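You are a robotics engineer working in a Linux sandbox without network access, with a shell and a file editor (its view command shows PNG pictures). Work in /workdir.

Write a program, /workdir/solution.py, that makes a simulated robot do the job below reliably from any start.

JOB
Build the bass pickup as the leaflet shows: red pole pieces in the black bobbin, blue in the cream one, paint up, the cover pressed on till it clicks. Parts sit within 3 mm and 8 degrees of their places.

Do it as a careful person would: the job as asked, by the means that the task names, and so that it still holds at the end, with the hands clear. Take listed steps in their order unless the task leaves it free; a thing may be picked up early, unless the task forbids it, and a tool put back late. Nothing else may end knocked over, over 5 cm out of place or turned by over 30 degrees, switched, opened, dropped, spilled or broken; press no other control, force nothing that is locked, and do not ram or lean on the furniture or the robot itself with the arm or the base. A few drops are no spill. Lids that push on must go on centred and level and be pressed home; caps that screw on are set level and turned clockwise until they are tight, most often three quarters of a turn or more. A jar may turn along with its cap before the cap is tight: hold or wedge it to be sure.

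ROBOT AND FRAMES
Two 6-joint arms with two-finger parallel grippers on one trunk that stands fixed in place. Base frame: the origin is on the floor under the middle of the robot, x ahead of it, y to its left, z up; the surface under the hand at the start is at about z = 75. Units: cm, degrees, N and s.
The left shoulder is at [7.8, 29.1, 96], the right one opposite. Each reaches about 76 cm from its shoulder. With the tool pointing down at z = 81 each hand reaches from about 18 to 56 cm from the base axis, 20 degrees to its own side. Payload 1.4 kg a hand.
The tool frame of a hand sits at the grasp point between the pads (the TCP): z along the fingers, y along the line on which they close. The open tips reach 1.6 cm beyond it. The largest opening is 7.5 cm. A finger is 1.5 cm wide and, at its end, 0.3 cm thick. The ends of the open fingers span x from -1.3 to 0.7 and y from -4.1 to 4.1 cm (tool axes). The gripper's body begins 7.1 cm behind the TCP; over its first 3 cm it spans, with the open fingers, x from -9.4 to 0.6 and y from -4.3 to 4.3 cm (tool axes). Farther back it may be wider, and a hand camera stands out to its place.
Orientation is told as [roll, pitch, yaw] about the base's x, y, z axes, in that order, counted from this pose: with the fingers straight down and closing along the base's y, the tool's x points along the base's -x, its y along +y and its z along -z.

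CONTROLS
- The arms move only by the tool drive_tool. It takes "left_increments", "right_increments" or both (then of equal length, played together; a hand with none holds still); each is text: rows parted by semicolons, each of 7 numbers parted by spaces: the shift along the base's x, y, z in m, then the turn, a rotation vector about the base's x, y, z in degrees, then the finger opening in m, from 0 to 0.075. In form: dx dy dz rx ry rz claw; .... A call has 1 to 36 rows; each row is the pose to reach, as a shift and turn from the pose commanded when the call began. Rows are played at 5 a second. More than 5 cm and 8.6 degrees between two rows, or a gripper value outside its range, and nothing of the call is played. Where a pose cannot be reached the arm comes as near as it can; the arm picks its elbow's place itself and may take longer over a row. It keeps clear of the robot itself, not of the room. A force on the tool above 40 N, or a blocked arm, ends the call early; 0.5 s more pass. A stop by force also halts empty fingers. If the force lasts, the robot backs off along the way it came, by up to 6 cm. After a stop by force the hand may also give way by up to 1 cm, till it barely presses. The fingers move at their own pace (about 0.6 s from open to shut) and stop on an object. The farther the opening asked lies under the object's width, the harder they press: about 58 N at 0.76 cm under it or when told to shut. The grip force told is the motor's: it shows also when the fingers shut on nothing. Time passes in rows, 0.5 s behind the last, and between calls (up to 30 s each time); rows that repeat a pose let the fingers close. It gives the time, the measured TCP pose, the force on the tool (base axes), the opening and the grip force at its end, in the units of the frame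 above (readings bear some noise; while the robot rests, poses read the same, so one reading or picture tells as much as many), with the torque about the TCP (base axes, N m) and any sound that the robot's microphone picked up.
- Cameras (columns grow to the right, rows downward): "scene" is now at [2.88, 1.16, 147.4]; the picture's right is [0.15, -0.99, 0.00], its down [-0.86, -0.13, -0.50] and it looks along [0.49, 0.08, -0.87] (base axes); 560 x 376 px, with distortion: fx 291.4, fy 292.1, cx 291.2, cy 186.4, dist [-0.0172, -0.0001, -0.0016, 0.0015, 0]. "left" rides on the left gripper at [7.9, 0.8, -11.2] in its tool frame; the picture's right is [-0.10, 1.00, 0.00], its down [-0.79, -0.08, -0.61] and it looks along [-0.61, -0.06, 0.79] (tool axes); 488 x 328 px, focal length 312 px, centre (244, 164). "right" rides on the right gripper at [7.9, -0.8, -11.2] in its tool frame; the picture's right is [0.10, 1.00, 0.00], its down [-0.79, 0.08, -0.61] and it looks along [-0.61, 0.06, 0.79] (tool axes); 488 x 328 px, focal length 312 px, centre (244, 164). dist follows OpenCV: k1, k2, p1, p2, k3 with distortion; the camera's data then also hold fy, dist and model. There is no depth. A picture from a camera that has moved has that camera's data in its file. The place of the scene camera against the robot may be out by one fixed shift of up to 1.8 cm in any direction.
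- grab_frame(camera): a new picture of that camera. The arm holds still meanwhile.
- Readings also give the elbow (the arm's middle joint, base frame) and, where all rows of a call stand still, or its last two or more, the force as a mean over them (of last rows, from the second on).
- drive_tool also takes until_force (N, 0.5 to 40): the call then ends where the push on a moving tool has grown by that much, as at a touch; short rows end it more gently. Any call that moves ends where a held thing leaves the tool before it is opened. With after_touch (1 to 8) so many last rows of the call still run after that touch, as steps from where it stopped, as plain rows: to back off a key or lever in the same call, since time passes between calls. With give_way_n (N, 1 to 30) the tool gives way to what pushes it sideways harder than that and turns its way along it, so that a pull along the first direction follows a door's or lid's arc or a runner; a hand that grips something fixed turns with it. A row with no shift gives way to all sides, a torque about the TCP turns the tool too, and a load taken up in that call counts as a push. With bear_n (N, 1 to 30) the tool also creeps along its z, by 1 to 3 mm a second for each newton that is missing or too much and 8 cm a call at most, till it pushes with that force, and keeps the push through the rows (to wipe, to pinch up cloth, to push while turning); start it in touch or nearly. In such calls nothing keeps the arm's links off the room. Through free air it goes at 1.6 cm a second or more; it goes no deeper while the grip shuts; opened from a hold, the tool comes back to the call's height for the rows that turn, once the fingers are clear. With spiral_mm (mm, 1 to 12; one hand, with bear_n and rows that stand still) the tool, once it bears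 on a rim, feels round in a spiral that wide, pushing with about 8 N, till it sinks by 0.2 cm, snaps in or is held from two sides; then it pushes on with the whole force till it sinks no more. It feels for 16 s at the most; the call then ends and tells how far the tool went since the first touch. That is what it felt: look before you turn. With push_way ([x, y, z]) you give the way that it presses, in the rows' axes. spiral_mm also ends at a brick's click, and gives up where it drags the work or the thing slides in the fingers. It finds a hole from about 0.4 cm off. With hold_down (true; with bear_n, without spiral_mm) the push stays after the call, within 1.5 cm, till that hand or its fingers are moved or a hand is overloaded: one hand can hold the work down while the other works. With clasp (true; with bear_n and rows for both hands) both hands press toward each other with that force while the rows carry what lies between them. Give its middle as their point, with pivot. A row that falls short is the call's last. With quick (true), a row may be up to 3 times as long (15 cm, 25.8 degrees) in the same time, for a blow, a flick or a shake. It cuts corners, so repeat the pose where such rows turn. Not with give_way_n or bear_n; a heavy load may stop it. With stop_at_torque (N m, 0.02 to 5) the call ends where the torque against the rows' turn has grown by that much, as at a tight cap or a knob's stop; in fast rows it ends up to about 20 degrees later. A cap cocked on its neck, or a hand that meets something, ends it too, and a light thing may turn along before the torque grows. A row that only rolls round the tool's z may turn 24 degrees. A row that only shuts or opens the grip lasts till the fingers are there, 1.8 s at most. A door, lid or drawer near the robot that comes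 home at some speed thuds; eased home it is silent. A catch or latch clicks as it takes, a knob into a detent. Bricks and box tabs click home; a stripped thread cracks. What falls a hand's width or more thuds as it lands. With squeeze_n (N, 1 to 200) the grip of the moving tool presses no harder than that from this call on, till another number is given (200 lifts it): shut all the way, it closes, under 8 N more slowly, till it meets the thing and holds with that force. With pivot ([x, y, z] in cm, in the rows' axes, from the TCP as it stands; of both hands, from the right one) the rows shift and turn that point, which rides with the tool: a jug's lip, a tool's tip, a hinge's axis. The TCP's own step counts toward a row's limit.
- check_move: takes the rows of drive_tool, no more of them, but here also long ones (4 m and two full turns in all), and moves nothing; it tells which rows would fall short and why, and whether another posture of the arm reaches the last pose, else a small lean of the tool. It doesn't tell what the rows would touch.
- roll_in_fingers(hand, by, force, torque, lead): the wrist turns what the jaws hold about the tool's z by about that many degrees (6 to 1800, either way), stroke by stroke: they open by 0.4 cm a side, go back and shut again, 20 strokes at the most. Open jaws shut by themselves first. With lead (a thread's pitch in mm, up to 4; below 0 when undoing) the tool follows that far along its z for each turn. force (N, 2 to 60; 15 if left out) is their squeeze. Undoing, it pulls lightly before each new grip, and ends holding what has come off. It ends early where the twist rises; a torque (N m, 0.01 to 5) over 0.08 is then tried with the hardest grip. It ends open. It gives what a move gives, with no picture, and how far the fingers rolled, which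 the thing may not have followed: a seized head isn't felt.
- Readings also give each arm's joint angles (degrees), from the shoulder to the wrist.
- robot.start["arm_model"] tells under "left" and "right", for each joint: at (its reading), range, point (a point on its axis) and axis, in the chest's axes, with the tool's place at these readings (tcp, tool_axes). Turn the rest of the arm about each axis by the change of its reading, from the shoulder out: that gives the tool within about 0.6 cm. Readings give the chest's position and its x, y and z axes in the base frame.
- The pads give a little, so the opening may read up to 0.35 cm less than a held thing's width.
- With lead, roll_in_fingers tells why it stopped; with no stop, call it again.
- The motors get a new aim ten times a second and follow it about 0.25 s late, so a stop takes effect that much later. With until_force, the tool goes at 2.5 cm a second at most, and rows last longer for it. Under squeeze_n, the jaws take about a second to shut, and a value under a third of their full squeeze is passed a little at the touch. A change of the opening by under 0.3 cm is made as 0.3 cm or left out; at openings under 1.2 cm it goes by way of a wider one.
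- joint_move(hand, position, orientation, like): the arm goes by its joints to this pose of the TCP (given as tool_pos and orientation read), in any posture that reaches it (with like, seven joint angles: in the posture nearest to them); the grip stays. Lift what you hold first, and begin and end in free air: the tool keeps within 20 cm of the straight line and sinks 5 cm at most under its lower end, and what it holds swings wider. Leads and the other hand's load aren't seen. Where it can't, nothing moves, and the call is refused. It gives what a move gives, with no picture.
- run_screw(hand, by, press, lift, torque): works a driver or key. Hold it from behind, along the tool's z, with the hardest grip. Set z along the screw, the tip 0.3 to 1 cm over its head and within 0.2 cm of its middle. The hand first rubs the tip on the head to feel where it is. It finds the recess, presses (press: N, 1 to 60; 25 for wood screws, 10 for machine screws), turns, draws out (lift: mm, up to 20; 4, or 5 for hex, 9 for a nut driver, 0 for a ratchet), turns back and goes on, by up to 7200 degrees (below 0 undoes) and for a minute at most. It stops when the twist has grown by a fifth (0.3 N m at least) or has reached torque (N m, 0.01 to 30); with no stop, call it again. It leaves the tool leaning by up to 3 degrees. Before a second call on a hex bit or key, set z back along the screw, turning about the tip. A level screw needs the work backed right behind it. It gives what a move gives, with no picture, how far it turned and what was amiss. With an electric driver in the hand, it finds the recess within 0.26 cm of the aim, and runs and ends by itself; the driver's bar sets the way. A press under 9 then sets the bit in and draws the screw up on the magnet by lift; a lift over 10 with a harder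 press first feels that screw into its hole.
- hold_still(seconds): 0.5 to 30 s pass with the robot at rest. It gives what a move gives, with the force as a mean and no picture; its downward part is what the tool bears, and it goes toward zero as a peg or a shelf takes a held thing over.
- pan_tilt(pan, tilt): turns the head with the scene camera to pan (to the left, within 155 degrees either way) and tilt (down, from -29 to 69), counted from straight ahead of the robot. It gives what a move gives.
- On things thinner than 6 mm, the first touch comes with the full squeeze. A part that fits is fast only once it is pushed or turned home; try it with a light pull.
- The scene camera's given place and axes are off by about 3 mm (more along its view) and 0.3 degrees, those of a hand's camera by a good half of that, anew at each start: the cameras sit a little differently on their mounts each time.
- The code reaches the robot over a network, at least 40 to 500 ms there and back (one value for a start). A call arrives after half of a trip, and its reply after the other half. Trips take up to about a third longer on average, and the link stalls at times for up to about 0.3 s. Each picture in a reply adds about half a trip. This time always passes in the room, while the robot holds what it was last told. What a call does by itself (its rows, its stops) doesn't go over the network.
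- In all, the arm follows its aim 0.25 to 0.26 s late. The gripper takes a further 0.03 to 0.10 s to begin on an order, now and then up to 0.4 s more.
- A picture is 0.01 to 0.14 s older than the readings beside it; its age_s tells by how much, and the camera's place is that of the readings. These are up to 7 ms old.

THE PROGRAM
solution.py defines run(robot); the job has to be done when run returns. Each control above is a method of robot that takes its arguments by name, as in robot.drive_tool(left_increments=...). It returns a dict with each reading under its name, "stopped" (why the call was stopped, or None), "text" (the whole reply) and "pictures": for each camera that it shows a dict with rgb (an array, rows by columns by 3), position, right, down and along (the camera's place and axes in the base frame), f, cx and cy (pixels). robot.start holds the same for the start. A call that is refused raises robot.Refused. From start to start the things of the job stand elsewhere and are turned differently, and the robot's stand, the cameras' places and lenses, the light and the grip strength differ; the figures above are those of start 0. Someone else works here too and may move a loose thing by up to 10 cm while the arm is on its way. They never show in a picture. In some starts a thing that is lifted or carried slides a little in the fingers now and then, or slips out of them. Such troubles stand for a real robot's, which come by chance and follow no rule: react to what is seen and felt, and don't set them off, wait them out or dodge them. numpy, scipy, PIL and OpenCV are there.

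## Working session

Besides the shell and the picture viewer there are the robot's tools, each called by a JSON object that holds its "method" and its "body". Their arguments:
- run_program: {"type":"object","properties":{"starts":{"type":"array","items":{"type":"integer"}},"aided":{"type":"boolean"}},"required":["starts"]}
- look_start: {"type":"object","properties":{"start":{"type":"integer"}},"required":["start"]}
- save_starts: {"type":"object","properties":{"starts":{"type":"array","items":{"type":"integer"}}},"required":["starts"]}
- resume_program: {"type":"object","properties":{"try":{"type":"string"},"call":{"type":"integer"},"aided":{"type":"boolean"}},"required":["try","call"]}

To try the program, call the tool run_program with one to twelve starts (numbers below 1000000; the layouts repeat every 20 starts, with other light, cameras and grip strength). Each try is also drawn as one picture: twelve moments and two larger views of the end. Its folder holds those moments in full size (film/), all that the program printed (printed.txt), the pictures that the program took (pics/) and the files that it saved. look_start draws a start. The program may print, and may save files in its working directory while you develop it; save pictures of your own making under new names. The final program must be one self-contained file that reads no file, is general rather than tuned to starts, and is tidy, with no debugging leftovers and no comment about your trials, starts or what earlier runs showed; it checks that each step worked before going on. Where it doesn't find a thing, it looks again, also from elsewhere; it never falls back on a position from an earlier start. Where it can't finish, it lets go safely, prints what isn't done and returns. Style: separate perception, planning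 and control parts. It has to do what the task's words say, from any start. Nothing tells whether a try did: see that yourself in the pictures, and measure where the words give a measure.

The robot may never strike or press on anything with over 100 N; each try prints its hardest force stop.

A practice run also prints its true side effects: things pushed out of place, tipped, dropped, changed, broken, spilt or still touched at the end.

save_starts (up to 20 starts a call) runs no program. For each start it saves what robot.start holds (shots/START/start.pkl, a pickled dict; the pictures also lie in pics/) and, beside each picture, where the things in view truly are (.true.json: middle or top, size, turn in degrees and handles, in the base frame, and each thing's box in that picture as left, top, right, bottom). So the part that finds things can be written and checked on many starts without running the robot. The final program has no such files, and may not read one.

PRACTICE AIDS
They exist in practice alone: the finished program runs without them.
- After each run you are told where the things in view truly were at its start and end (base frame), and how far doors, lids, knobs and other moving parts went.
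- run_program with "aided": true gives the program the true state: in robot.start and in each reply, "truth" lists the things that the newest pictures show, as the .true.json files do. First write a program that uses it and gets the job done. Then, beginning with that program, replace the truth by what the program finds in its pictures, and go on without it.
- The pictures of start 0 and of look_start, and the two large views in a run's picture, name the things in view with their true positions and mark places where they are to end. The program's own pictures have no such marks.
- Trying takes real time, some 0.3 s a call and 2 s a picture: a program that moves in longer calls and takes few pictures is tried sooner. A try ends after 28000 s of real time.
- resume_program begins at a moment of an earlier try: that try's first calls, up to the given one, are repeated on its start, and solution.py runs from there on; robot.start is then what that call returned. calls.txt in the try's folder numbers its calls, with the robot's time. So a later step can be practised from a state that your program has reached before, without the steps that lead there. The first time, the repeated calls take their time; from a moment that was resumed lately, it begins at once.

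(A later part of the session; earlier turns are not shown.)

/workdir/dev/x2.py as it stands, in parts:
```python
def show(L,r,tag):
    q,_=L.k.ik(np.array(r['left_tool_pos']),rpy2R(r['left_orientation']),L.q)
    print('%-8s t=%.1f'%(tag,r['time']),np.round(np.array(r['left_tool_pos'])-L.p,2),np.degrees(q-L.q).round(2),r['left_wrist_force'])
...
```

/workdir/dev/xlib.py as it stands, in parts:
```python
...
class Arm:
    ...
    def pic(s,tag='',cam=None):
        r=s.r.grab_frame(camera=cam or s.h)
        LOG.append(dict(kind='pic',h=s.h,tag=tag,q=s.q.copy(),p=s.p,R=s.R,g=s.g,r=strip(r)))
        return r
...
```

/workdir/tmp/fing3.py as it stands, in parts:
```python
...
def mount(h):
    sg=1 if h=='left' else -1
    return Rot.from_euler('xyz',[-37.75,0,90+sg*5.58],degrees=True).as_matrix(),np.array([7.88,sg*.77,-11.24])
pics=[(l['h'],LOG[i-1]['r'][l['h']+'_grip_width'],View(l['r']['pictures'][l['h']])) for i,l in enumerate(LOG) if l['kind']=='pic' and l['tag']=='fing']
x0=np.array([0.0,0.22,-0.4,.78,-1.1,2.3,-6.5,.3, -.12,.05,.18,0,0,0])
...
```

View /workdir/tmp/a.png

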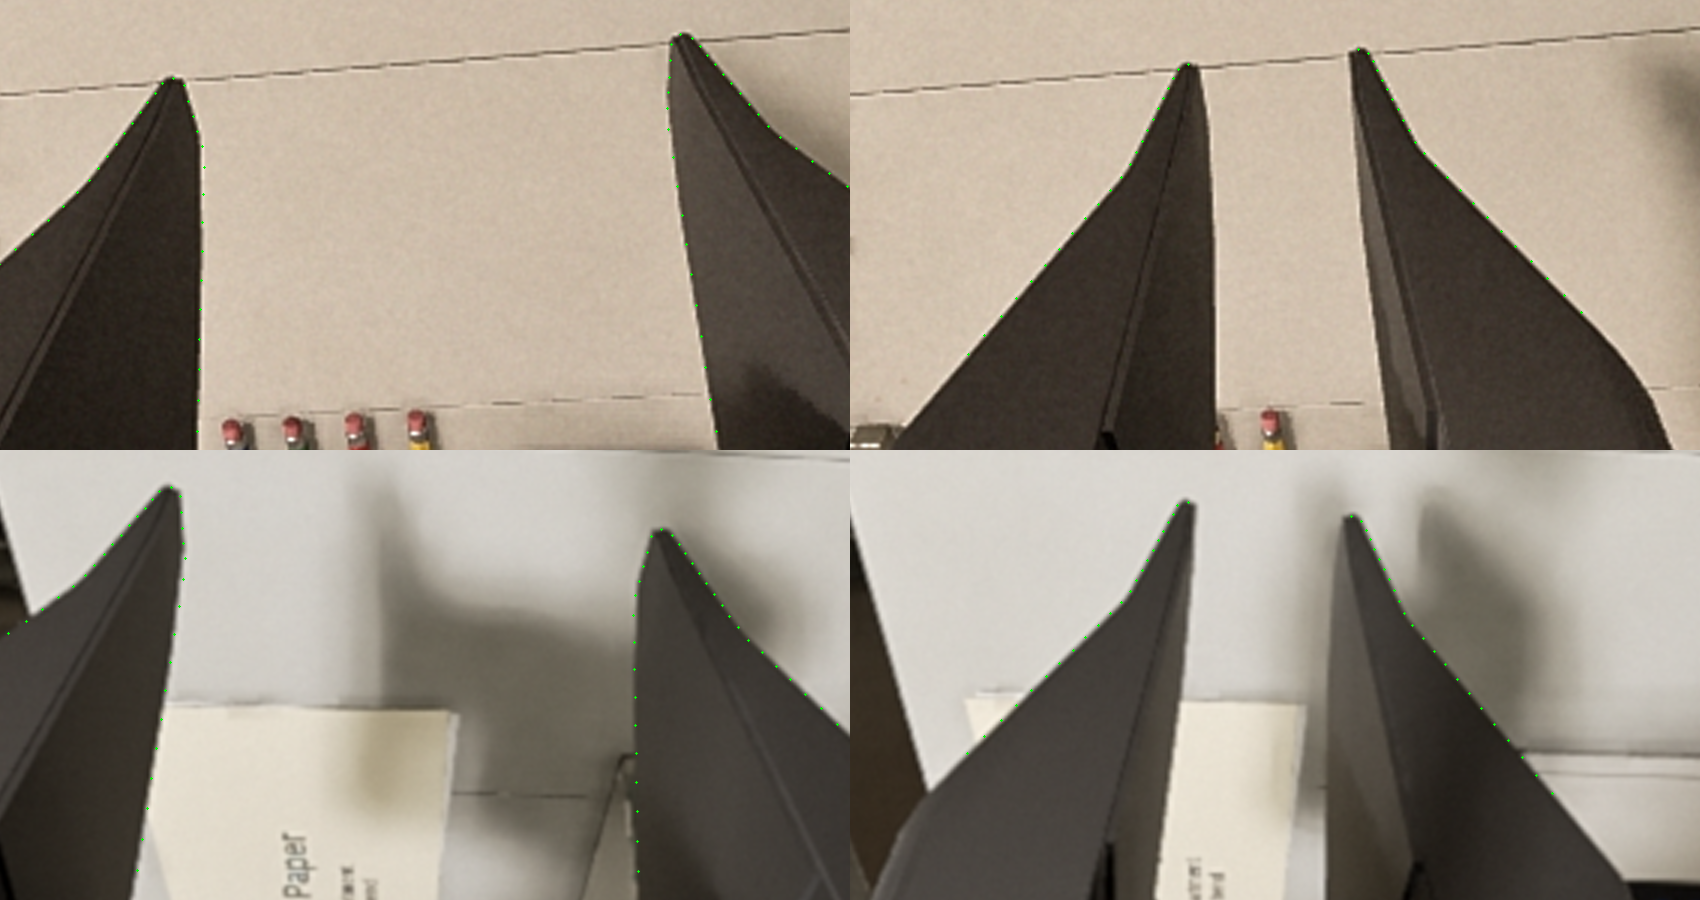

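```bash
cd /workdir; mkdir -p src; cat > src/a_geometry.py <<'E'
import copy

import cv2
import numpy as np
from scipy.spatial.transform import Rotation

# ======================================================================================
# Geometry
# ======================================================================================

EX, EY, EZ = np.eye(3)
TOOL_DOWN = np.diag([-1.0, 1.0, -1.0])


def unit(v):
    return np.asarray(v, float) / np.linalg.norm(v)


def turn(vector):
    """Rotation matrix of a rotation vector (radians)."""
    return cv2.Rodrigues(np.asarray(vector, float))[0]


def turn_of(matrix):
    """Rotation vector (radians) of a rotation matrix."""
    return Rotation.from_matrix(matrix).as_rotvec()


def about(axis, degrees):
    return turn(np.asarray(axis) * np.radians(degrees))


def angle_between(a, b):
    return np.degrees(np.arccos(np.clip(unit(a) @ unit(b), -1, 1)))


def turn_onto(a, b):
    """The smallest rotation that takes direction a to direction b."""
    axis = np.cross(unit(a), unit(b))
    size = np.linalg.norm(axis)
    if size < 1e-9:
        return np.eye(3) if np.dot(a, b) > 0 else about(unit(np.cross(a, [0.3, 0.5, 0.8])), 180)
    return about(axis / size, angle_between(a, b))


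def tool_axes(yaw=0.0, pitch=0.0, roll=0.0):
    """Axes of a downward tool; with a negative pitch the fingers lean away from the camera."""
    return about(EZ, yaw) @ about(EY, pitch) @ about(EX, roll) @ TOOL_DOWN


class Pose:
    """A rigid placement: axes R and origin p."""

    def __init__(self, R=None, p=(0, 0, 0)):
        self.R = np.eye(3) if R is None else R
        self.p = np.asarray(p, float)

    def __call__(self, points):
        return np.asarray(points, float) @ self.R.T + self.p

    def __matmul__(self, other):
        return Pose(self.R @ other.R, self(other.p))

    @property
    def inv(self):
        return Pose(self.R.T, -self.p @ self.R)

    def shifted(self, shift):
        return Pose(self.R, self.p + shift)

    def nudged(self, twist):
        """Shifted by twist[:3] and turned about its own origin by twist[3:] (outer axes)."""
        return Pose(turn(twist[3:]) @ self.R, self.p + twist[:3])

    def twist_to(self, other):
        return np.r_[other.p - self.p, turn_of(other.R @ self.R.T)]


def box_corners(low, high):
    return np.array([[x, y, z] for x in (low[0], high[0]) for y in (low[1], high[1])
                     for z in (low[2], high[2])], float)


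class Chain:
    """Kinematics of one arm, from the robot's own arm model."""

    MOVING = [0, 1, 3, 4, 5, 6]
    STRAIGHT_ELBOW = np.radians(13.8)

    def __init__(self, start, side):
        model = start["arm_model"][side]
        chest = np.asarray(start["chest position"], float)
        self.q0 = np.radians(model["at"])[self.MOVING]
        self.low, self.high = np.radians(model["range"])[self.MOVING].T
        self.low[2] = self.STRAIGHT_ELBOW
        self.points = np.array(model["point"])[self.MOVING] + chest
        self.axes = np.array([unit(a) for a in np.array(model["axis"])[self.MOVING]])
        axes = Rotation.from_matrix(np.transpose(model["tool_axes"])).as_matrix()
        self.tool0 = Pose(axes, model["tcp"] + chest)

    def frames(self, q):
        """The tool's pose, and a point on and the direction of each joint's axis."""
        link, points, axes = Pose(), [], []
        for point, axis, change in zip(self.points, self.axes, q - self.q0):
            points.append(link(point))
            axes.append(link.R @ axis)
            R = turn(axis * change)
            link = link @ Pose(R, point - R @ point)
        return link @ self.tool0, np.array(points), np.array(axes)

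    def pose(self, q):
        return self.frames(q)[0]

    def jacobian(self, q):
        tool, points, axes = self.frames(q)
        return tool, np.vstack([np.cross(axes, tool.p - points).T, axes.T])

    def solve(self, goal, seed=None):
        """Joint angles that put the tool at goal, or None."""
        q = self.seed(goal) if seed is None else np.array(seed)
        scale = np.array([1, 1, 1, 20, 20, 20.0])
        for _ in range(25):
            tool, J = self.jacobian(q)
            error = tool.twist_to(goal) * scale
            size = np.linalg.norm(error)
            if size < 1e-3:
                return q
            J = J * scale[:, None]
            step = np.linalg.solve(J.T @ J + min(1.0, size) * np.eye(6), J.T @ error)
            q = q + step * min(1.0, 0.5 / np.abs(step).max())
            q[2] = max(q[2], self.STRAIGHT_ELBOW + 0.03)
        return None

    def seed(self, goal):
        reach = goal.p - self.points[0]
        azimuth = np.arctan2(reach[1], reach[0]) * self.axes[0][2]
        return np.r_[azimuth, np.radians([35, 80, 60, 90, 0])]

    def margin(self, q):
        """Degrees to the nearest end of a joint's range."""
        return np.degrees(min((q - self.low).min(), (self.high - q).min()))


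E
cat > src/b_shapes.py <<'E'
# ======================================================================================
# Shapes of the parts (cm). A part's origin is the middle of its top face, its y runs
# along its length; the board's origin is on its top face, under the baseplate's middle.
# ======================================================================================

class Edges:
    """Sample points on edges, each with its direction and the wall that falls away below it."""

    def __init__(self, points, tangents, outward=None, drop=0.0):
        self.points = np.asarray(points, float)
        self.tangents = np.broadcast_to(tangents, self.points.shape)
        self.outward = np.broadcast_to(0.0 if outward is None else outward, self.points.shape)
        self.drop = np.broadcast_to(drop, len(self.points))

    def __len__(self):
        return len(self.points)

    def __add__(self, other):
        return Edges(*(np.concatenate(pair) for pair in zip(self.fields(), other.fields())))

    def __radd__(self, zero):
        return self

    def __getitem__(self, keep):
        return Edges(*(field[keep] for field in self.fields()))

    def fields(self):
        return self.points, self.tangents, self.outward, self.drop


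def line(a, b, spacing, outward=None, drop=0.0):
    a, b = np.asarray(a, float), np.asarray(b, float)
    count = max(1, int(round(np.linalg.norm(b - a) / spacing)))
    along = (np.arange(count)[:, None] + 0.5) / count
    return Edges(a + along * (b - a), unit(b - a), outward, drop)


def rectangle(middle, half, spacing, drop):
    corners = [np.add(middle, [sx * half[0], sy * half[1], 0])
               for sx, sy in ((1, -1), (1, 1), (-1, 1), (-1, -1))]
    return sum(line(a, b, spacing, np.cross(unit(b - a), EZ), drop)
               for a, b in zip(corners, corners[1:] + corners[:1]))


def circle(middle, radius, count):
    angle = np.arange(count) * 2 * np.pi / count
    radial = np.c_[np.cos(angle), np.sin(angle), np.zeros(count)]
    return Edges(np.add(middle, radius * radial), np.cross(EZ, radial))


TABLE_Z = 75.0
BOARD_HALF, BOARD_THICK = (10.5, 26.0), 1.0
RACK_AT = [(-6.2, 16.5), (-6.2, -16.5)]
RACK_HALF, RACK_TOP, RACK_PITCH, RACK_BORE = (1.1, 6.8), 0.8, 3.6, 0.53
PLATE_HALF, PLATE_TOP, TAB_HALF, TAB_END = (2.7, 5.0), 0.16, 0.7, 6.4
PIN_X, PIN_Y, PIN_TOP = 1.2, 4.1, 1.8
BOBBIN_HALF, BOBBIN_HIGH, FLANGE = (1.15, 4.6), 1.2, 0.12
BORE_Y, BORE_RADIUS, PIN_HOLE_RADIUS = 1.9 * np.array([-1.5, -0.5, 0.5, 1.5]), 0.535, 0.23
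COVER_HALF, COVER_HIGH, COVER_BORE = (2.6, 4.85), 2.1, 0.56
POLE_RADIUS, POLE_LONG, PAINT_LONG = 0.475, 2.1, 1.2


def board_edges():
    edges = rectangle((0, 0, 0), BOARD_HALF, 0.8, BOARD_THICK)
    for x, y in RACK_AT:
        edges += rectangle((x, y, RACK_TOP), RACK_HALF, 0.5, RACK_TOP)
        for k in (-1.5, -0.5, 0.5, 1.5):
            edges += circle((x, y + k * RACK_PITCH, RACK_TOP), RACK_BORE, 8)
    plate = rectangle((0, 0, PLATE_TOP), PLATE_HALF, 0.25, PLATE_TOP)
    edges += plate[np.abs(plate.points[:, 0]) > TAB_HALF + 0.1]
    tabs = rectangle((0, 0, PLATE_TOP), (TAB_HALF, TAB_END), 0.25, PLATE_TOP)
    return edges + tabs[np.abs(tabs.points[:, 1]) > PLATE_HALF[1] + 0.15]


def bobbin_edges():
    edges = rectangle((0, 0, 0), BOBBIN_HALF, 0.2, FLANGE)
    edges += sum(circle((0, y, 0), BORE_RADIUS, 20) for y in BORE_Y)
    return edges + sum(circle((0, y, 0), PIN_HOLE_RADIUS, 10) for y in (-PIN_Y, PIN_Y))


def cover_edges():
    edges = rectangle((0, 0, 0), COVER_HALF, 0.2, COVER_HIGH)
    return edges + sum(circle((x, y, 0), COVER_BORE, 14) for x in (-PIN_X, PIN_X) for y in BORE_Y)


BOARD_EDGES, BOBBIN_EDGES, COVER_EDGES = board_edges(), bobbin_edges(), cover_edges()

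# One finger in the tool frame, with y counted outward from its gripping face.
TIP = np.array([0.1, 0.0, 1.6])
FINGER = dict(near=(0.62, 0.0, 1.6), near_out=(0.62, 0.26, 1.6), far=(-0.45, 0.0, 1.6),
              knee=(0.62, 0.74, -1.07), shoulder=(0.62, 2.09, -4.3), heel=(-4.9, 0.18, -3.5),
              root=(0.62, 2.7, -5.4), root_top=(0.62, 2.7, -7.1), back=(-8.5, 0.3, -7.1))
CAMERA_AT = {"left": (7.88, 0.77, -11.24), "right": (7.88, -0.77, -11.24)}


def finger_points(names, sign, opening):
    return np.array([FINGER[n] for n in names]) * [1, sign, 1] + [0, sign * opening / 2, 0]


def finger_edges(opening):
    pairs = [("near", "near_out", 0.09), ("near_out", "knee", 0.2), ("knee", "shoulder", 0.3),
             ("near", "far", 0.3), ("far", "heel", 0.6)]
    return sum(line(*finger_points(pair[:2], sign, opening), pair[2])
               for sign in (1, -1) for pair in pairs)


E
cat > src/c_vision.py <<'E'
# ======================================================================================
# Perception: pictures and edge fitting
# ======================================================================================

def camera_pose(data):
    axes = np.column_stack([data["right"], data["down"], data["along"]])
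    return Pose(Rotation.from_matrix(axes).as_matrix(), data["position"])


def sample(image, pixels):
    """Bilinear values of an image at pixels (..., 2)."""
    flat = np.asarray(pixels, np.float32).reshape(-1, pixels.shape[-2], 2)
    values = cv2.remap(image, flat[..., 0], flat[..., 1], cv2.INTER_LINEAR)
    return values.reshape(pixels.shape[:-1] + image.shape[2:])


class Picture:
    """A hand camera's picture. `camera` is the best estimate of where it was taken from."""

    def __init__(self, data):
        self.rgb = np.asarray(data["rgb"], np.float32)
        self.focal = data["f"]
        self.centre = np.array([data["cx"], data["cy"]]) - 0.5
        self.camera = camera_pose(data)
        self.smooth = cv2.GaussianBlur(self.rgb, (0, 0), 0.7)
        self.slopes = [cv2.Sobel(self.smooth, cv2.CV_32F, *d, scale=1 / 8) for d in ((1, 0), (0, 1))]
        self.level = cv2.GaussianBlur(self.rgb.mean(2), (0, 0), 2.0) + 25
        self.clear = np.zeros(self.rgb.shape[:2], np.uint8)
        self.clear[3:-3, 3:-3] = 1

    def pixels(self, points):
        """Pixels of points given in the camera's frame."""
        return points[..., :2] / np.maximum(points[..., 2:], 0.5) * self.focal + self.centre

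    def project(self, points):
        return self.pixels(self.camera.inv(points))

    def rays(self, pixels):
        flat = (np.asarray(pixels, float) - self.centre) / self.focal
        return np.concatenate([flat, np.ones(flat.shape[:-1] + (1,))], -1) @ self.camera.R.T

    def on_level(self, pixels, z):
        """Where the rays through pixels meet the level plane at height z."""
        rays = self.rays(pixels)
        return self.camera.p + rays * (z - self.camera.p[2]) / np.minimum(rays[..., 2:], -0.02)

    def without(self, solids, margin=2):
        """A copy in which convex solids (points in the camera's frame) are masked out."""
        masked = copy.copy(self)
        masked.clear = self.clear.copy()
        for solid in solids:
            if solid[:, 2].min() > 1.0:
                hull = cv2.convexHull(np.round(self.pixels(solid)).astype(np.int32))
                cv2.fillConvexPoly(masked.clear, hull, 0)
                if margin:
                    cv2.polylines(masked.clear, [hull], True, 0, 2 * margin)
        return masked

    def shows(self, pixels):
        """Which pixels lie inside the picture and are not masked."""
        rows, cols = self.clear.shape
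        at = np.round(pixels).astype(int)
        return self.clear[np.clip(at[..., 1], 0, rows - 1), np.clip(at[..., 0], 0, cols - 1)] > 0

    def layout(self, edges, seen):
        """Pixels and normals of edges whose frame is at `seen` in the camera's, and which of
        them are in view and not blurred into the edge below them."""
        points = seen(edges.points)
        pixels = self.pixels(points)
        along = self.pixels(points + 0.01 * edges.tangents @ seen.R.T) - pixels
        normals = along[:, ::-1] * [1, -1] / (np.linalg.norm(along, axis=1)[:, None] + 1e-9)
        below = self.pixels(points - edges.drop[:, None] * seen.R[:, 2]) - pixels
        wall = np.abs((below * normals).sum(1))
        facing = (edges.outward @ seen.R.T * points).sum(1) < 0
        distinct = ~facing | (wall < 0.8) | (wall > 4.5)
        return pixels, normals, distinct & self.shows(pixels) & (points[:, 2] > 2)

    def contrast(self, pixels, normals):
        """Colour slope across edges, and the share of it that runs along them."""
        gx, gy = (sample(s, pixels) for s in self.slopes)
        across = gx * normals[..., :1] + gy * normals[..., 1:]
        along = gy * normals[..., :1] - gx * normals[..., 1:]
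        return np.sqrt((across ** 2).mean(-1)), np.sqrt((along ** 2).mean(-1))

    def find_edges(self, pixels, normals, reach):
        """Offsets along the normals of the three clearest edges within reach (nan if none)."""
        steps = np.arange(-reach - 1, reach + 1.01, 0.5)
        probes = pixels[:, None] + steps[None, :, None] * normals[:, None]
        across, along = self.contrast(probes, normals[:, None])
        left, mid, right = across[:, :-2], across[:, 1:-1], across[:, 2:]
        strength = (across / sample(self.level, probes))[:, 1:-1]
        peak = (mid > left) & (mid >= right) & (mid > 1.3 * along[:, 1:-1]) & (strength > 0.018)
        strength = np.where(peak & self.shows(probes[:, 1:-1]), strength, 0)
        strength[strength < 0.3 * strength.max(1, keepdims=True)] = 0
        best = np.argsort(-strength, 1)[:, :3]
        offsets = steps[1:-1] + 0.25 * (left - right) / np.minimum(left - 2 * mid + right, -1e-6)
        offsets[strength == 0] = np.nan
        return np.take_along_axis(offsets, best, 1)


class Fit:
    """Result of an edge fit: parameters, their information, and how well the edges matched."""

    def __init__(self, x, information, matched, shown):
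        self.x, self.information, self.matched, self.shown = x, information, matched, shown
        self.share = matched / max(shown, 1)


EDGE_NOISE = 1.0


def fit_edges(views, information, reaches):
    """Finds the parameters x (prior: zero, with the given information) that lay edges on what
    pictures show. Each view is (picture, edges, place): place(x) gives the pose of the edges'
    frame in the camera's. The search narrows through the reaches (pixels)."""
    x = np.zeros(len(information))
    total, matched, shown = information, 0, 0
    for reach in reaches:
        rows, offsets = [], []
        for picture, edges, place in views:
            seen = place(x)
            pixels, normals, usable = picture.layout(edges, seen)
            if not usable.any():
                continue
            points, pixels, normals = edges.points[usable], pixels[usable], normals[usable]
            offsets.append(picture.find_edges(pixels, normals, reach))
            moved = [picture.pixels(place(x + 1e-4 * e)(points)) for e in np.eye(len(x))]
            rows.append((((np.array(moved) - pixels) * normals).sum(2) / 1e-4).T)
        if not rows:
            break
        J, offsets = np.vstack(rows), np.nan_to_num(np.vstack(offsets), nan=1e3)
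        step = np.zeros(len(x))
        for width in np.geomspace(reach, max(0.7, reach / 4), 5):
            gaps = offsets - (J @ step)[:, None]
            gap = np.take_along_axis(gaps, np.abs(gaps).argmin(1)[:, None], 1)[:, 0]
            weight = 1 / (1 + (gap / width) ** 2) ** 2 / EDGE_NOISE ** 2
            total = information + J.T @ (J * weight[:, None])
            step += np.linalg.solve(total, J.T @ (weight * gap) - information @ (x + step))
        x = x + step
        matched, shown = int((np.abs(gap) < 0.9).sum()), len(gap)
    return Fit(x, total, matched, shown)


E
cat > src/d_calibration.py <<'E'
# ======================================================================================
# Perception: where the hands truly are
# ======================================================================================

SIDES = ("left", "right")


class ArmModel:
    """Turns an arm's readings into the true pose of its hand and camera.

    Its 12 parameters are six joint offsets, the sag of three joints under gravity, and a turn
    of the camera on its mount. The camera's place on the hand is measured from the fingers."""

    SPREAD = np.radians([1.0, 1.5, 1.5, 2.0, 2.0, 2.0, 1.0, 1.0, 1.0, 0.2, 0.2, 0.2])
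    PLAY = np.radians([0.2, 0.12, 0.12, 0.2, 0.2, 0.2])

    def __init__(self, start, side):
        self.side = side
        self.chain = Chain(start, side)
        self.read_mount = self.chain.tool0.inv @ camera_pose(start["pictures"][side])
        self.mount = Pose(self.read_mount.R, CAMERA_AT[side])
        self.params = np.zeros(len(self.SPREAD))

    def loads(self, q):
        """Gravity's lever on the three joints that carry the arm, each about 1 at full stretch."""
        tool, points, axes = self.chain.frames(q)
        masses = np.array([(points[1] + points[2]) / 2, (points[2] + points[3]) / 2,
                           (points[4] + tool.p) / 2])
        levers = [np.cross(masses[j - 1:] - points[j], -EZ).sum(0) @ axes[j] for j in (1, 2, 3)]
        return np.array(levers) / [100, 40, 10]

    def errors(self, loads, params=None):
        params = self.params if params is None else params
        return params[:6] + np.r_[0, loads * params[6:9], 0, 0]

    def camera_on_hand(self, params=None):
        """The mount, turned about the finger tips so that these keep their place in the picture."""
        R = turn((self.params if params is None else params)[9:])
        return Pose(R, TIP - R @ TIP) @ self.mount

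    def hand(self, q, play=0.0):
        """True pose of the hand at joint readings q."""
        return self.chain.pose(q + self.errors(self.loads(q)) + play)

    def readings_for(self, goal, seed=None, play=0.0):
        """Joint readings at which the hand truly is at goal, or None."""
        q = self.chain.solve(goal, seed)
        return None if q is None else q - self.errors(self.loads(q)) - play

    def fingers(self, opening):
        """The fingers and the gripper's body as convex solids in the camera's frame."""
        groups = [("near", "near_out", "far", "knee", "heel", "back"),
                  ("knee", "shoulder", "root", "root_top", "heel", "back")]
        solids = [finger_points(g, sign, opening) for g in groups for sign in (1, -1)]
        solids.append(box_corners((-1.0, -7.5, -8.0), (0.8, 7.5, -5.6)))
        return [self.mount.inv(solid) for solid in solids]

    def measure_mount(self, pictures, opening):
        """Finds the camera's place on the hand from the outline of the open fingers."""
        edges = finger_edges(opening)
        views = [(p, edges, lambda x: self.mount.shifted(x).inv) for p in pictures]
        fit = fit_edges(views, np.eye(3) / 0.3 ** 2, (12, 6, 3, 2))
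        self.mount = self.mount.shifted(fit.x)
        return fit


class Calibration:
    """Kalman filter over both arms' parameters and the board's place (x, y, z, yaw), fed by the
    edges of the board, its racks and the baseplate in each picture."""

    def __init__(self, start):
        self.arms = {side: ArmModel(start, side) for side in SIDES}
        self.state = np.zeros(28)
        self.state[26] = TABLE_Z + BOARD_THICK
        spread = np.r_[ArmModel.SPREAD, ArmModel.SPREAD, 30, 30, 0.3, 0.3]
        self.covariance = np.diag(spread ** 2)

    @staticmethod
    def board_at(state):
        return Pose(turn(EZ * state[-1]), state[-4:-1])

    @property
    def board(self):
        return self.board_at(self.state)

    @staticmethod
    def indices(side):
        return np.r_[12 * SIDES.index(side) + np.arange(12), 24:28]

    def prior(self, side):
        """Information on one arm's parameters, the board's place and the play of the joints."""
        own = self.indices(side)
        information = np.diag(np.r_[np.zeros(16), ArmModel.PLAY ** -2])
        information[:16, :16] = np.linalg.inv(self.covariance[np.ix_(own, own)])
        return information

    def viewer(self, side, q):
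        """The board as the camera sees it, as a function of changes to what prior() covers."""
        arm, base = self.arms[side], self.state[self.indices(side)]
        loads = arm.loads(q)

        def place(x):
            state = base + x[:16]
            hand = arm.chain.pose(q + arm.errors(loads, state[:12]) + x[16:])
            return (hand @ arm.camera_on_hand(state[:12])).inv @ self.board_at(state)
        return place

    def update(self, side, change, information):
        """Takes over the result of a fit that began from prior(side)."""
        own = self.indices(side)
        before = self.covariance[np.ix_(own, own)]
        gain = self.covariance[:, own] @ np.linalg.inv(before)
        self.state = self.state + gain @ change[:16]
        self.covariance = self.covariance - gain @ (before - np.linalg.inv(information)[:16, :16]) @ gain.T
        for name, arm in self.arms.items():
            arm.params = self.state[self.indices(name)[:12]]

    def match(self, side, picture, q, guess=None):
        """Fits the board's edges in a picture, beginning from a guess of the changes."""
        place, prior = self.viewer(side, q), self.prior(side)
        reaches = (10, 6, 3, 2, 2) if guess is not None else (5, 3, 2)
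        return fit_edges([(picture, BOARD_EDGES, place)], prior, reaches, guess)

    def guesses(self, side, picture, q):
        """Changes that would lay one of the model's racks on a wooden strip in the picture."""
        place, prior = self.viewer(side, q), self.prior(side)
        for outline in wooden_strips(picture):
            for x, y in RACK_AT:
                corners = np.array([[x + sx * RACK_HALF[0], y + sy * RACK_HALF[1], RACK_TOP]
                                    for sx, sy in STRIP_CORNERS])
                change = np.zeros(len(prior))
                change[12:14] = (picture.on_level(outline, self.board.p[2] + RACK_TOP)
                                 - self.board(corners)).mean(0)[:2]
                for _ in range(4):
                    now = picture.pixels(place(change)(corners)).ravel()
                    J = np.array([picture.pixels(place(change + 1e-4 * e)(corners)).ravel() - now
                                  for e in np.eye(len(prior))]).T / 1e-4 / 2.5
                    change += np.linalg.solve(prior + J.T @ J,
                                              J.T @ (outline.ravel() - now) / 2.5 - prior @ change)
                if change @ prior @ change < 40:
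                    yield change


STRIP_CORNERS = ((1, 1), (1, -1), (-1, -1), (-1, 1))


def wooden_strips(picture):
    """Pixel corners of yellow strips that have the size of a rack."""
    red, green, blue = np.moveaxis(picture.balanced, 2, 0)
    yellow = ((red - blue) > 0.33 * (red + 10)) & (green > 0.62 * red) & (picture.clear > 0)
    yellow = cv2.morphologyEx(yellow.astype(np.uint8), cv2.MORPH_OPEN, np.ones((5, 5), np.uint8))
    level = TABLE_Z + BOARD_THICK + RACK_TOP
    for contour in cv2.findContours(yellow, cv2.RETR_EXTERNAL, cv2.CHAIN_APPROX_NONE)[0]:
        flat = picture.on_level(contour[:, 0], level)[:, :2].astype(np.float32)
        box = cv2.minAreaRect(flat)
        width, length = sorted(box[1])
        if abs(length / (2 * RACK_HALF[1]) - 1) < 0.15 and 1.7 < width < 3.6:
            corners = cv2.boxPoints(box)
            order = [np.argmax((corners - box[0]) @ [sx * 6, sy]) for sx, sy in STRIP_CORNERS]
            if len(set(order)) == 4:
                yield picture.project(np.c_[corners[order], np.full(4, level)])


E
python3 - <<'E'
import re
s=open('/workdir/src/c_vision.py').read()
s=s.replace("def fit_edges(views, information, reaches):","def fit_edges(views, information, reaches, guess=None):").replace("    x = np.zeros(len(information))\n    total,","    x = np.zeros(len(information)) if guess is None else guess\n    total,")
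s=s.replace("""        self.clear[3:-3, 3:-3] = 1
""","""        self.clear[3:-3, 3:-3] = 1
        self.balanced = self.smooth * white_balance(self.smooth)
""").replace('''class Picture:''','''def white_balance(rgb):
    """Channel gains that make the commonest colour of the lighter pixels grey."""
    colours = rgb[::4, ::4].reshape(-1, 3) + 1
    light = colours[(colours.mean(1) > np.median(colours.mean(1))) & (colours.max(1) < 250)]
    if len(light) < 50:
        return np.ones(3, np.float32)
    return np.median(light.mean(1, keepdims=True) / light, 0)


class Picture:''')
open('/workdir/src/c_vision.py','w').write(s)
E
cat > dev/core.py <<'E'
import glob,pickle,sys,time
import numpy as np,cv2
_src=''.join(open(f).read() for f in sorted(glob.glob('/workdir/src/*.py')))
open('/workdir/tmp/_all.py','w').write(_src)
exec(compile(_src,'/workdir/tmp/_all.py','exec'))
np.set_printoptions(suppress=True,linewidth=170,precision=3)
def load(run,start=''): return pickle.load(open(sorted(glob.glob(f'/workdir/runs/{run}*{start}/log.pkl'))[0],'rb'))
def draw(pic,sets,z=3,gam=1.):
    im=(255*(np.clip(pic.rgb[:,:,::-1],0,255)/255)**gam).astype(np.uint8)
    im=cv2.resize(im,None,fx=z,fy=z,interpolation=cv2.INTER_CUBIC)
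    for pts,col in sets:
        for u in pts: cv2.circle(im,tuple(np.round(np.clip((u+.5)*z-.5,-1e4,1e4)).astype(int)),1 if z>1.5 else 0,col,-1)
    return im[::-1,::-1].copy()
def tile(ims,cols,out='/workdir/tmp/a.png'):
    h=max(i.shape[0] for i in ims);w=max(i.shape[1] for i in ims)
    ims=[cv2.copyMakeBorder(i,0,h-i.shape[0],0,w-i.shape[1],0) for i in ims]
    while len(ims)%cols: ims.append(np.zeros_like(ims[0]))
    cv2.imwrite(out,np.vstack([np.hstack(ims[k:k+cols]) for k in range(0,len(ims),cols)]))
E
cat > tmp/t1.py <<'E'
import sys; sys.path.insert(0,'dev')
from core import *
st,LOG=load(sys.argv[1]);C=Calibration(st)
P=[]
for i,l in enumerate(LOG):
    if l['kind']=='pic':
        h=l['h'];a=C.arms[h];p=Picture(l['r']['pictures'][h]);q=a.chain.solve(p.camera@a.read_mount.inv,l['q'])
        P.append((i,h,l['tag'],p,q,l['g']*100))
for h in SIDES:
    f=C.arms[h].measure_mount([p for i,hh,t,p,q,g in P if hh==h and t=='survey']+[Picture(st['pictures'][h])],7.5);print(h,f.x,f.share)
done=set();out=[]
for i,h,t,p,q,g in P:
    a=C.arms[h];p=p.without(a.fingers(g));t0=time.time()
    if h not in done:
        fits=[C.match(h,p,q,gs) for gs in C.guesses(h,p,q)];print([(f.matched,f.shown) for f in fits])
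        f=max(fits,key=lambda f:f.matched);done.add(h)
    else: f=C.match(h,p,q)
    seen=C.viewer(h,q)(f.x)
    C.update(h,f.x,f.information)
    print(i,h[0],t[:12],f.matched,f.shown,'play',np.degrees(f.x[16:]).round(2),'%.2f'%(time.time()-t0))
    out.append((i,h,t,p,q,seen))
print(C.state[24:],np.degrees(C.state[:24]).round(2))
pickle.dump(out,open('tmp/t1.pkl','wb'))
E
python3 tmp/t1.py 007 | awk 'NR<14 || NR%4==0 || NR>62'
```

```text
left [-0.194  0.083  0.238] 0.8674242424242424
right [ 0.118  0.251 -0.176] 0.8636363636363636
[]Traceback (most recent call last):
  File "/workdir/tmp/t1.py", line 16, in <module>
    f=max(fits,key=lambda f:f.matched);done.add(h)
ValueError: max() iterable argument is empty
```

```bash
cd /workdir; ls; ls src dev tmp runs; wc -l src/*.py dev/*.py; cat src/a_geometry.py src/b_shapes.py
```

```text
dev
pics
runs
shots
solution.py
src
start0
tmp
dev:
core.py
fitdev.py
x1.py
x2.py
x3.py
x4.py
xlib.py

runs:
002_start1
003_start10
004_start10
005_start10
006_start10
007_start10
008_start10

src:
a_geometry.py
b_shapes.py
c_vision.py
d_calibration.py

tmp:
_all.py
a.png
an1.py
an2.py
b.png
c.png
cal.py
cal007.pkl
cal2.py
crop.py
fing.py
fing2.py
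fing3.py
kin.py
med_left.png
med_right.png
mos.py
mos0.png
mos1.png
mos2.png
mos3.png
pose007.pkl
rect.py
showlog.py
t1.py
tile.py
  143 src/a_geometry.py
  106 src/b_shapes.py
  153 src/c_vision.py
  163 src/d_calibration.py
   18 dev/core.py
   50 dev/fitdev.py
   12 dev/x1.py
   18 dev/x2.py
   50 dev/x3.py
   19 dev/x4.py
   71 dev/xlib.py
  803 total
import copy

import cv2
import numpy as np
from scipy.spatial.transform import Rotation

# ======================================================================================
# Geometry
# ======================================================================================

EX, EY, EZ = np.eye(3)
TOOL_DOWN = np.diag([-1.0, 1.0, -1.0])


def unit(v):
    return np.asarray(v, float) / np.linalg.norm(v)


def turn(vector):
    """Rotation matrix of a rotation vector (radians)."""
    return cv2.Rodrigues(np.asarray(vector, float))[0]


def turn_of(matrix):
    """Rotation vector (radians) of a rotation matrix."""
    return Rotation.from_matrix(matrix).as_rotvec()


def about(axis, degrees):
    return turn(np.asarray(axis) * np.radians(degrees))


def angle_between(a, b):
    return np.degrees(np.arccos(np.clip(unit(a) @ unit(b), -1, 1)))


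def turn_onto(a, b):
    """The smallest rotation that takes direction a to direction b."""
    axis = np.cross(unit(a), unit(b))
    size = np.linalg.norm(axis)
    if size < 1e-9:
        return np.eye(3) if np.dot(a, b) > 0 else about(unit(np.cross(a, [0.3, 0.5, 0.8])), 180)
    return about(axis / size, angle_between(a, b))


def tool_axes(yaw=0.0, pitch=0.0, roll=0.0):
    """Axes of a downward tool; with a negative pitch the fingers lean away from the camera."""
    return about(EZ, yaw) @ about(EY, pitch) @ about(EX, roll) @ TOOL_DOWN


class Pose:
    """A rigid placement: axes R and origin p."""

    def __init__(self, R=None, p=(0, 0, 0)):
        self.R = np.eye(3) if R is None else R
        self.p = np.asarray(p, float)

    def __call__(self, points):
        return np.asarray(points, float) @ self.R.T + self.p

    def __matmul__(self, other):
        return Pose(self.R @ other.R, self(other.p))

    @property
    def inv(self):
        return Pose(self.R.T, -self.p @ self.R)

    def shifted(self, shift):
        return Pose(self.R, self.p + shift)

    def nudged(self, twist):
        """Shifted by twist[:3] and turned about its own origin by twist[3:] (outer axes)."""
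        return Pose(turn(twist[3:]) @ self.R, self.p + twist[:3])

    def twist_to(self, other):
        return np.r_[other.p - self.p, turn_of(other.R @ self.R.T)]


def box_corners(low, high):
    return np.array([[x, y, z] for x in (low[0], high[0]) for y in (low[1], high[1])
                     for z in (low[2], high[2])], float)


class Chain:
    """Kinematics of one arm, from the robot's own arm model."""

    MOVING = [0, 1, 3, 4, 5, 6]
    STRAIGHT_ELBOW = np.radians(13.8)

    def __init__(self, start, side):
        model = start["arm_model"][side]
        chest = np.asarray(start["chest position"], float)
        self.q0 = np.radians(model["at"])[self.MOVING]
        self.low, self.high = np.radians(model["range"])[self.MOVING].T
        self.low[2] = self.STRAIGHT_ELBOW
        self.points = np.array(model["point"])[self.MOVING] + chest
        self.axes = np.array([unit(a) for a in np.array(model["axis"])[self.MOVING]])
        axes = Rotation.from_matrix(np.transpose(model["tool_axes"])).as_matrix()
        self.tool0 = Pose(axes, model["tcp"] + chest)

    def frames(self, q):
        """The tool's pose, and a point on and the direction of each joint's axis."""
        link, points, axes = Pose(), [], []
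        for point, axis, change in zip(self.points, self.axes, q - self.q0):
            points.append(link(point))
            axes.append(link.R @ axis)
            R = turn(axis * change)
            link = link @ Pose(R, point - R @ point)
        return link @ self.tool0, np.array(points), np.array(axes)

    def pose(self, q):
        return self.frames(q)[0]

    def jacobian(self, q):
        tool, points, axes = self.frames(q)
        return tool, np.vstack([np.cross(axes, tool.p - points).T, axes.T])

    def solve(self, goal, seed=None):
        """Joint angles that put the tool at goal, or None."""
        q = self.seed(goal) if seed is None else np.array(seed)
        scale = np.array([1, 1, 1, 20, 20, 20.0])
        for _ in range(25):
            tool, J = self.jacobian(q)
            error = tool.twist_to(goal) * scale
            size = np.linalg.norm(error)
            if size < 1e-3:
                return q
            J = J * scale[:, None]
            step = np.linalg.solve(J.T @ J + min(1.0, size) * np.eye(6), J.T @ error)
            q = q + step * min(1.0, 0.5 / np.abs(step).max())
            q[2] = max(q[2], self.STRAIGHT_ELBOW + 0.03)
        return None

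    def seed(self, goal):
        reach = goal.p - self.points[0]
        azimuth = np.arctan2(reach[1], reach[0]) * self.axes[0][2]
        return np.r_[azimuth, np.radians([35, 80, 60, 90, 0])]

    def margin(self, q):
        """Degrees to the nearest end of a joint's range."""
        return np.degrees(min((q - self.low).min(), (self.high - q).min()))


# ======================================================================================
# Shapes of the parts (cm). A part's origin is the middle of its top face, its y runs
# along its length; the board's origin is on its top face, under the baseplate's middle.
# ======================================================================================

class Edges:
    """Sample points on edges, each with its direction and the wall that falls away below it."""

    def __init__(self, points, tangents, outward=None, drop=0.0):
        self.points = np.asarray(points, float)
        self.tangents = np.broadcast_to(tangents, self.points.shape)
        self.outward = np.broadcast_to(0.0 if outward is None else outward, self.points.shape)
        self.drop = np.broadcast_to(drop, len(self.points))

    def __len__(self):
        return len(self.points)

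    def __add__(self, other):
        return Edges(*(np.concatenate(pair) for pair in zip(self.fields(), other.fields())))

    def __radd__(self, zero):
        return self

    def __getitem__(self, keep):
        return Edges(*(field[keep] for field in self.fields()))

    def fields(self):
        return self.points, self.tangents, self.outward, self.drop


def line(a, b, spacing, outward=None, drop=0.0):
    a, b = np.asarray(a, float), np.asarray(b, float)
    count = max(1, int(round(np.linalg.norm(b - a) / spacing)))
    along = (np.arange(count)[:, None] + 0.5) / count
    return Edges(a + along * (b - a), unit(b - a), outward, drop)


def rectangle(middle, half, spacing, drop):
    corners = [np.add(middle, [sx * half[0], sy * half[1], 0])
               for sx, sy in ((1, -1), (1, 1), (-1, 1), (-1, -1))]
    return sum(line(a, b, spacing, np.cross(unit(b - a), EZ), drop)
               for a, b in zip(corners, corners[1:] + corners[:1]))


def circle(middle, radius, count):
    angle = np.arange(count) * 2 * np.pi / count
    radial = np.c_[np.cos(angle), np.sin(angle), np.zeros(count)]
    return Edges(np.add(middle, radius * radial), np.cross(EZ, radial))


TABLE_Z = 75.0
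BOARD_HALF, BOARD_THICK = (10.5, 26.0), 1.0
RACK_AT = [(-6.2, 16.5), (-6.2, -16.5)]
RACK_HALF, RACK_TOP, RACK_PITCH, RACK_BORE = (1.1, 6.8), 0.8, 3.6, 0.53
PLATE_HALF, PLATE_TOP, TAB_HALF, TAB_END = (2.7, 5.0), 0.16, 0.7, 6.4
PIN_X, PIN_Y, PIN_TOP = 1.2, 4.1, 1.8
BOBBIN_HALF, BOBBIN_HIGH, FLANGE = (1.15, 4.6), 1.2, 0.12
BORE_Y, BORE_RADIUS, PIN_HOLE_RADIUS = 1.9 * np.array([-1.5, -0.5, 0.5, 1.5]), 0.535, 0.23
COVER_HALF, COVER_HIGH, COVER_BORE = (2.6, 4.85), 2.1, 0.56
POLE_RADIUS, POLE_LONG, PAINT_LONG = 0.475, 2.1, 1.2


def board_edges():
    edges = rectangle((0, 0, 0), BOARD_HALF, 0.8, BOARD_THICK)
    for x, y in RACK_AT:
        edges += rectangle((x, y, RACK_TOP), RACK_HALF, 0.5, RACK_TOP)
        for k in (-1.5, -0.5, 0.5, 1.5):
            edges += circle((x, y + k * RACK_PITCH, RACK_TOP), RACK_BORE, 8)
    plate = rectangle((0, 0, PLATE_TOP), PLATE_HALF, 0.25, PLATE_TOP)
    edges += plate[np.abs(plate.points[:, 0]) > TAB_HALF + 0.1]
    tabs = rectangle((0, 0, PLATE_TOP), (TAB_HALF, TAB_END), 0.25, PLATE_TOP)
    return edges + tabs[np.abs(tabs.points[:, 1]) > PLATE_HALF[1] + 0.15]


def bobbin_edges():
    edges = rectangle((0, 0, 0), BOBBIN_HALF, 0.2, FLANGE)
    edges += sum(circle((0, y, 0), BORE_RADIUS, 20) for y in BORE_Y)
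    return edges + sum(circle((0, y, 0), PIN_HOLE_RADIUS, 10) for y in (-PIN_Y, PIN_Y))


def cover_edges():
    edges = rectangle((0, 0, 0), COVER_HALF, 0.2, COVER_HIGH)
    return edges + sum(circle((x, y, 0), COVER_BORE, 14) for x in (-PIN_X, PIN_X) for y in BORE_Y)


BOARD_EDGES, BOBBIN_EDGES, COVER_EDGES = board_edges(), bobbin_edges(), cover_edges()

# One finger in the tool frame, with y counted outward from its gripping face.
TIP = np.array([0.1, 0.0, 1.6])
FINGER = dict(near=(0.62, 0.0, 1.6), near_out=(0.62, 0.26, 1.6), far=(-0.45, 0.0, 1.6),
              knee=(0.62, 0.74, -1.07), shoulder=(0.62, 2.09, -4.3), heel=(-4.9, 0.18, -3.5),
              root=(0.62, 2.7, -5.4), root_top=(0.62, 2.7, -7.1), back=(-8.5, 0.3, -7.1))
CAMERA_AT = {"left": (7.88, 0.77, -11.24), "right": (7.88, -0.77, -11.24)}


def finger_points(names, sign, opening):
    return np.array([FINGER[n] for n in names]) * [1, sign, 1] + [0, sign * opening / 2, 0]


def finger_edges(opening):
    pairs = [("near", "near_out", 0.09), ("near_out", "knee", 0.2), ("knee", "shoulder", 0.3),
             ("near", "far", 0.3), ("far", "heel", 0.6)]
    return sum(line(*finger_points(pair[:2], sign, opening), pair[2])
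               for sign in (1, -1) for pair in pairs)
```

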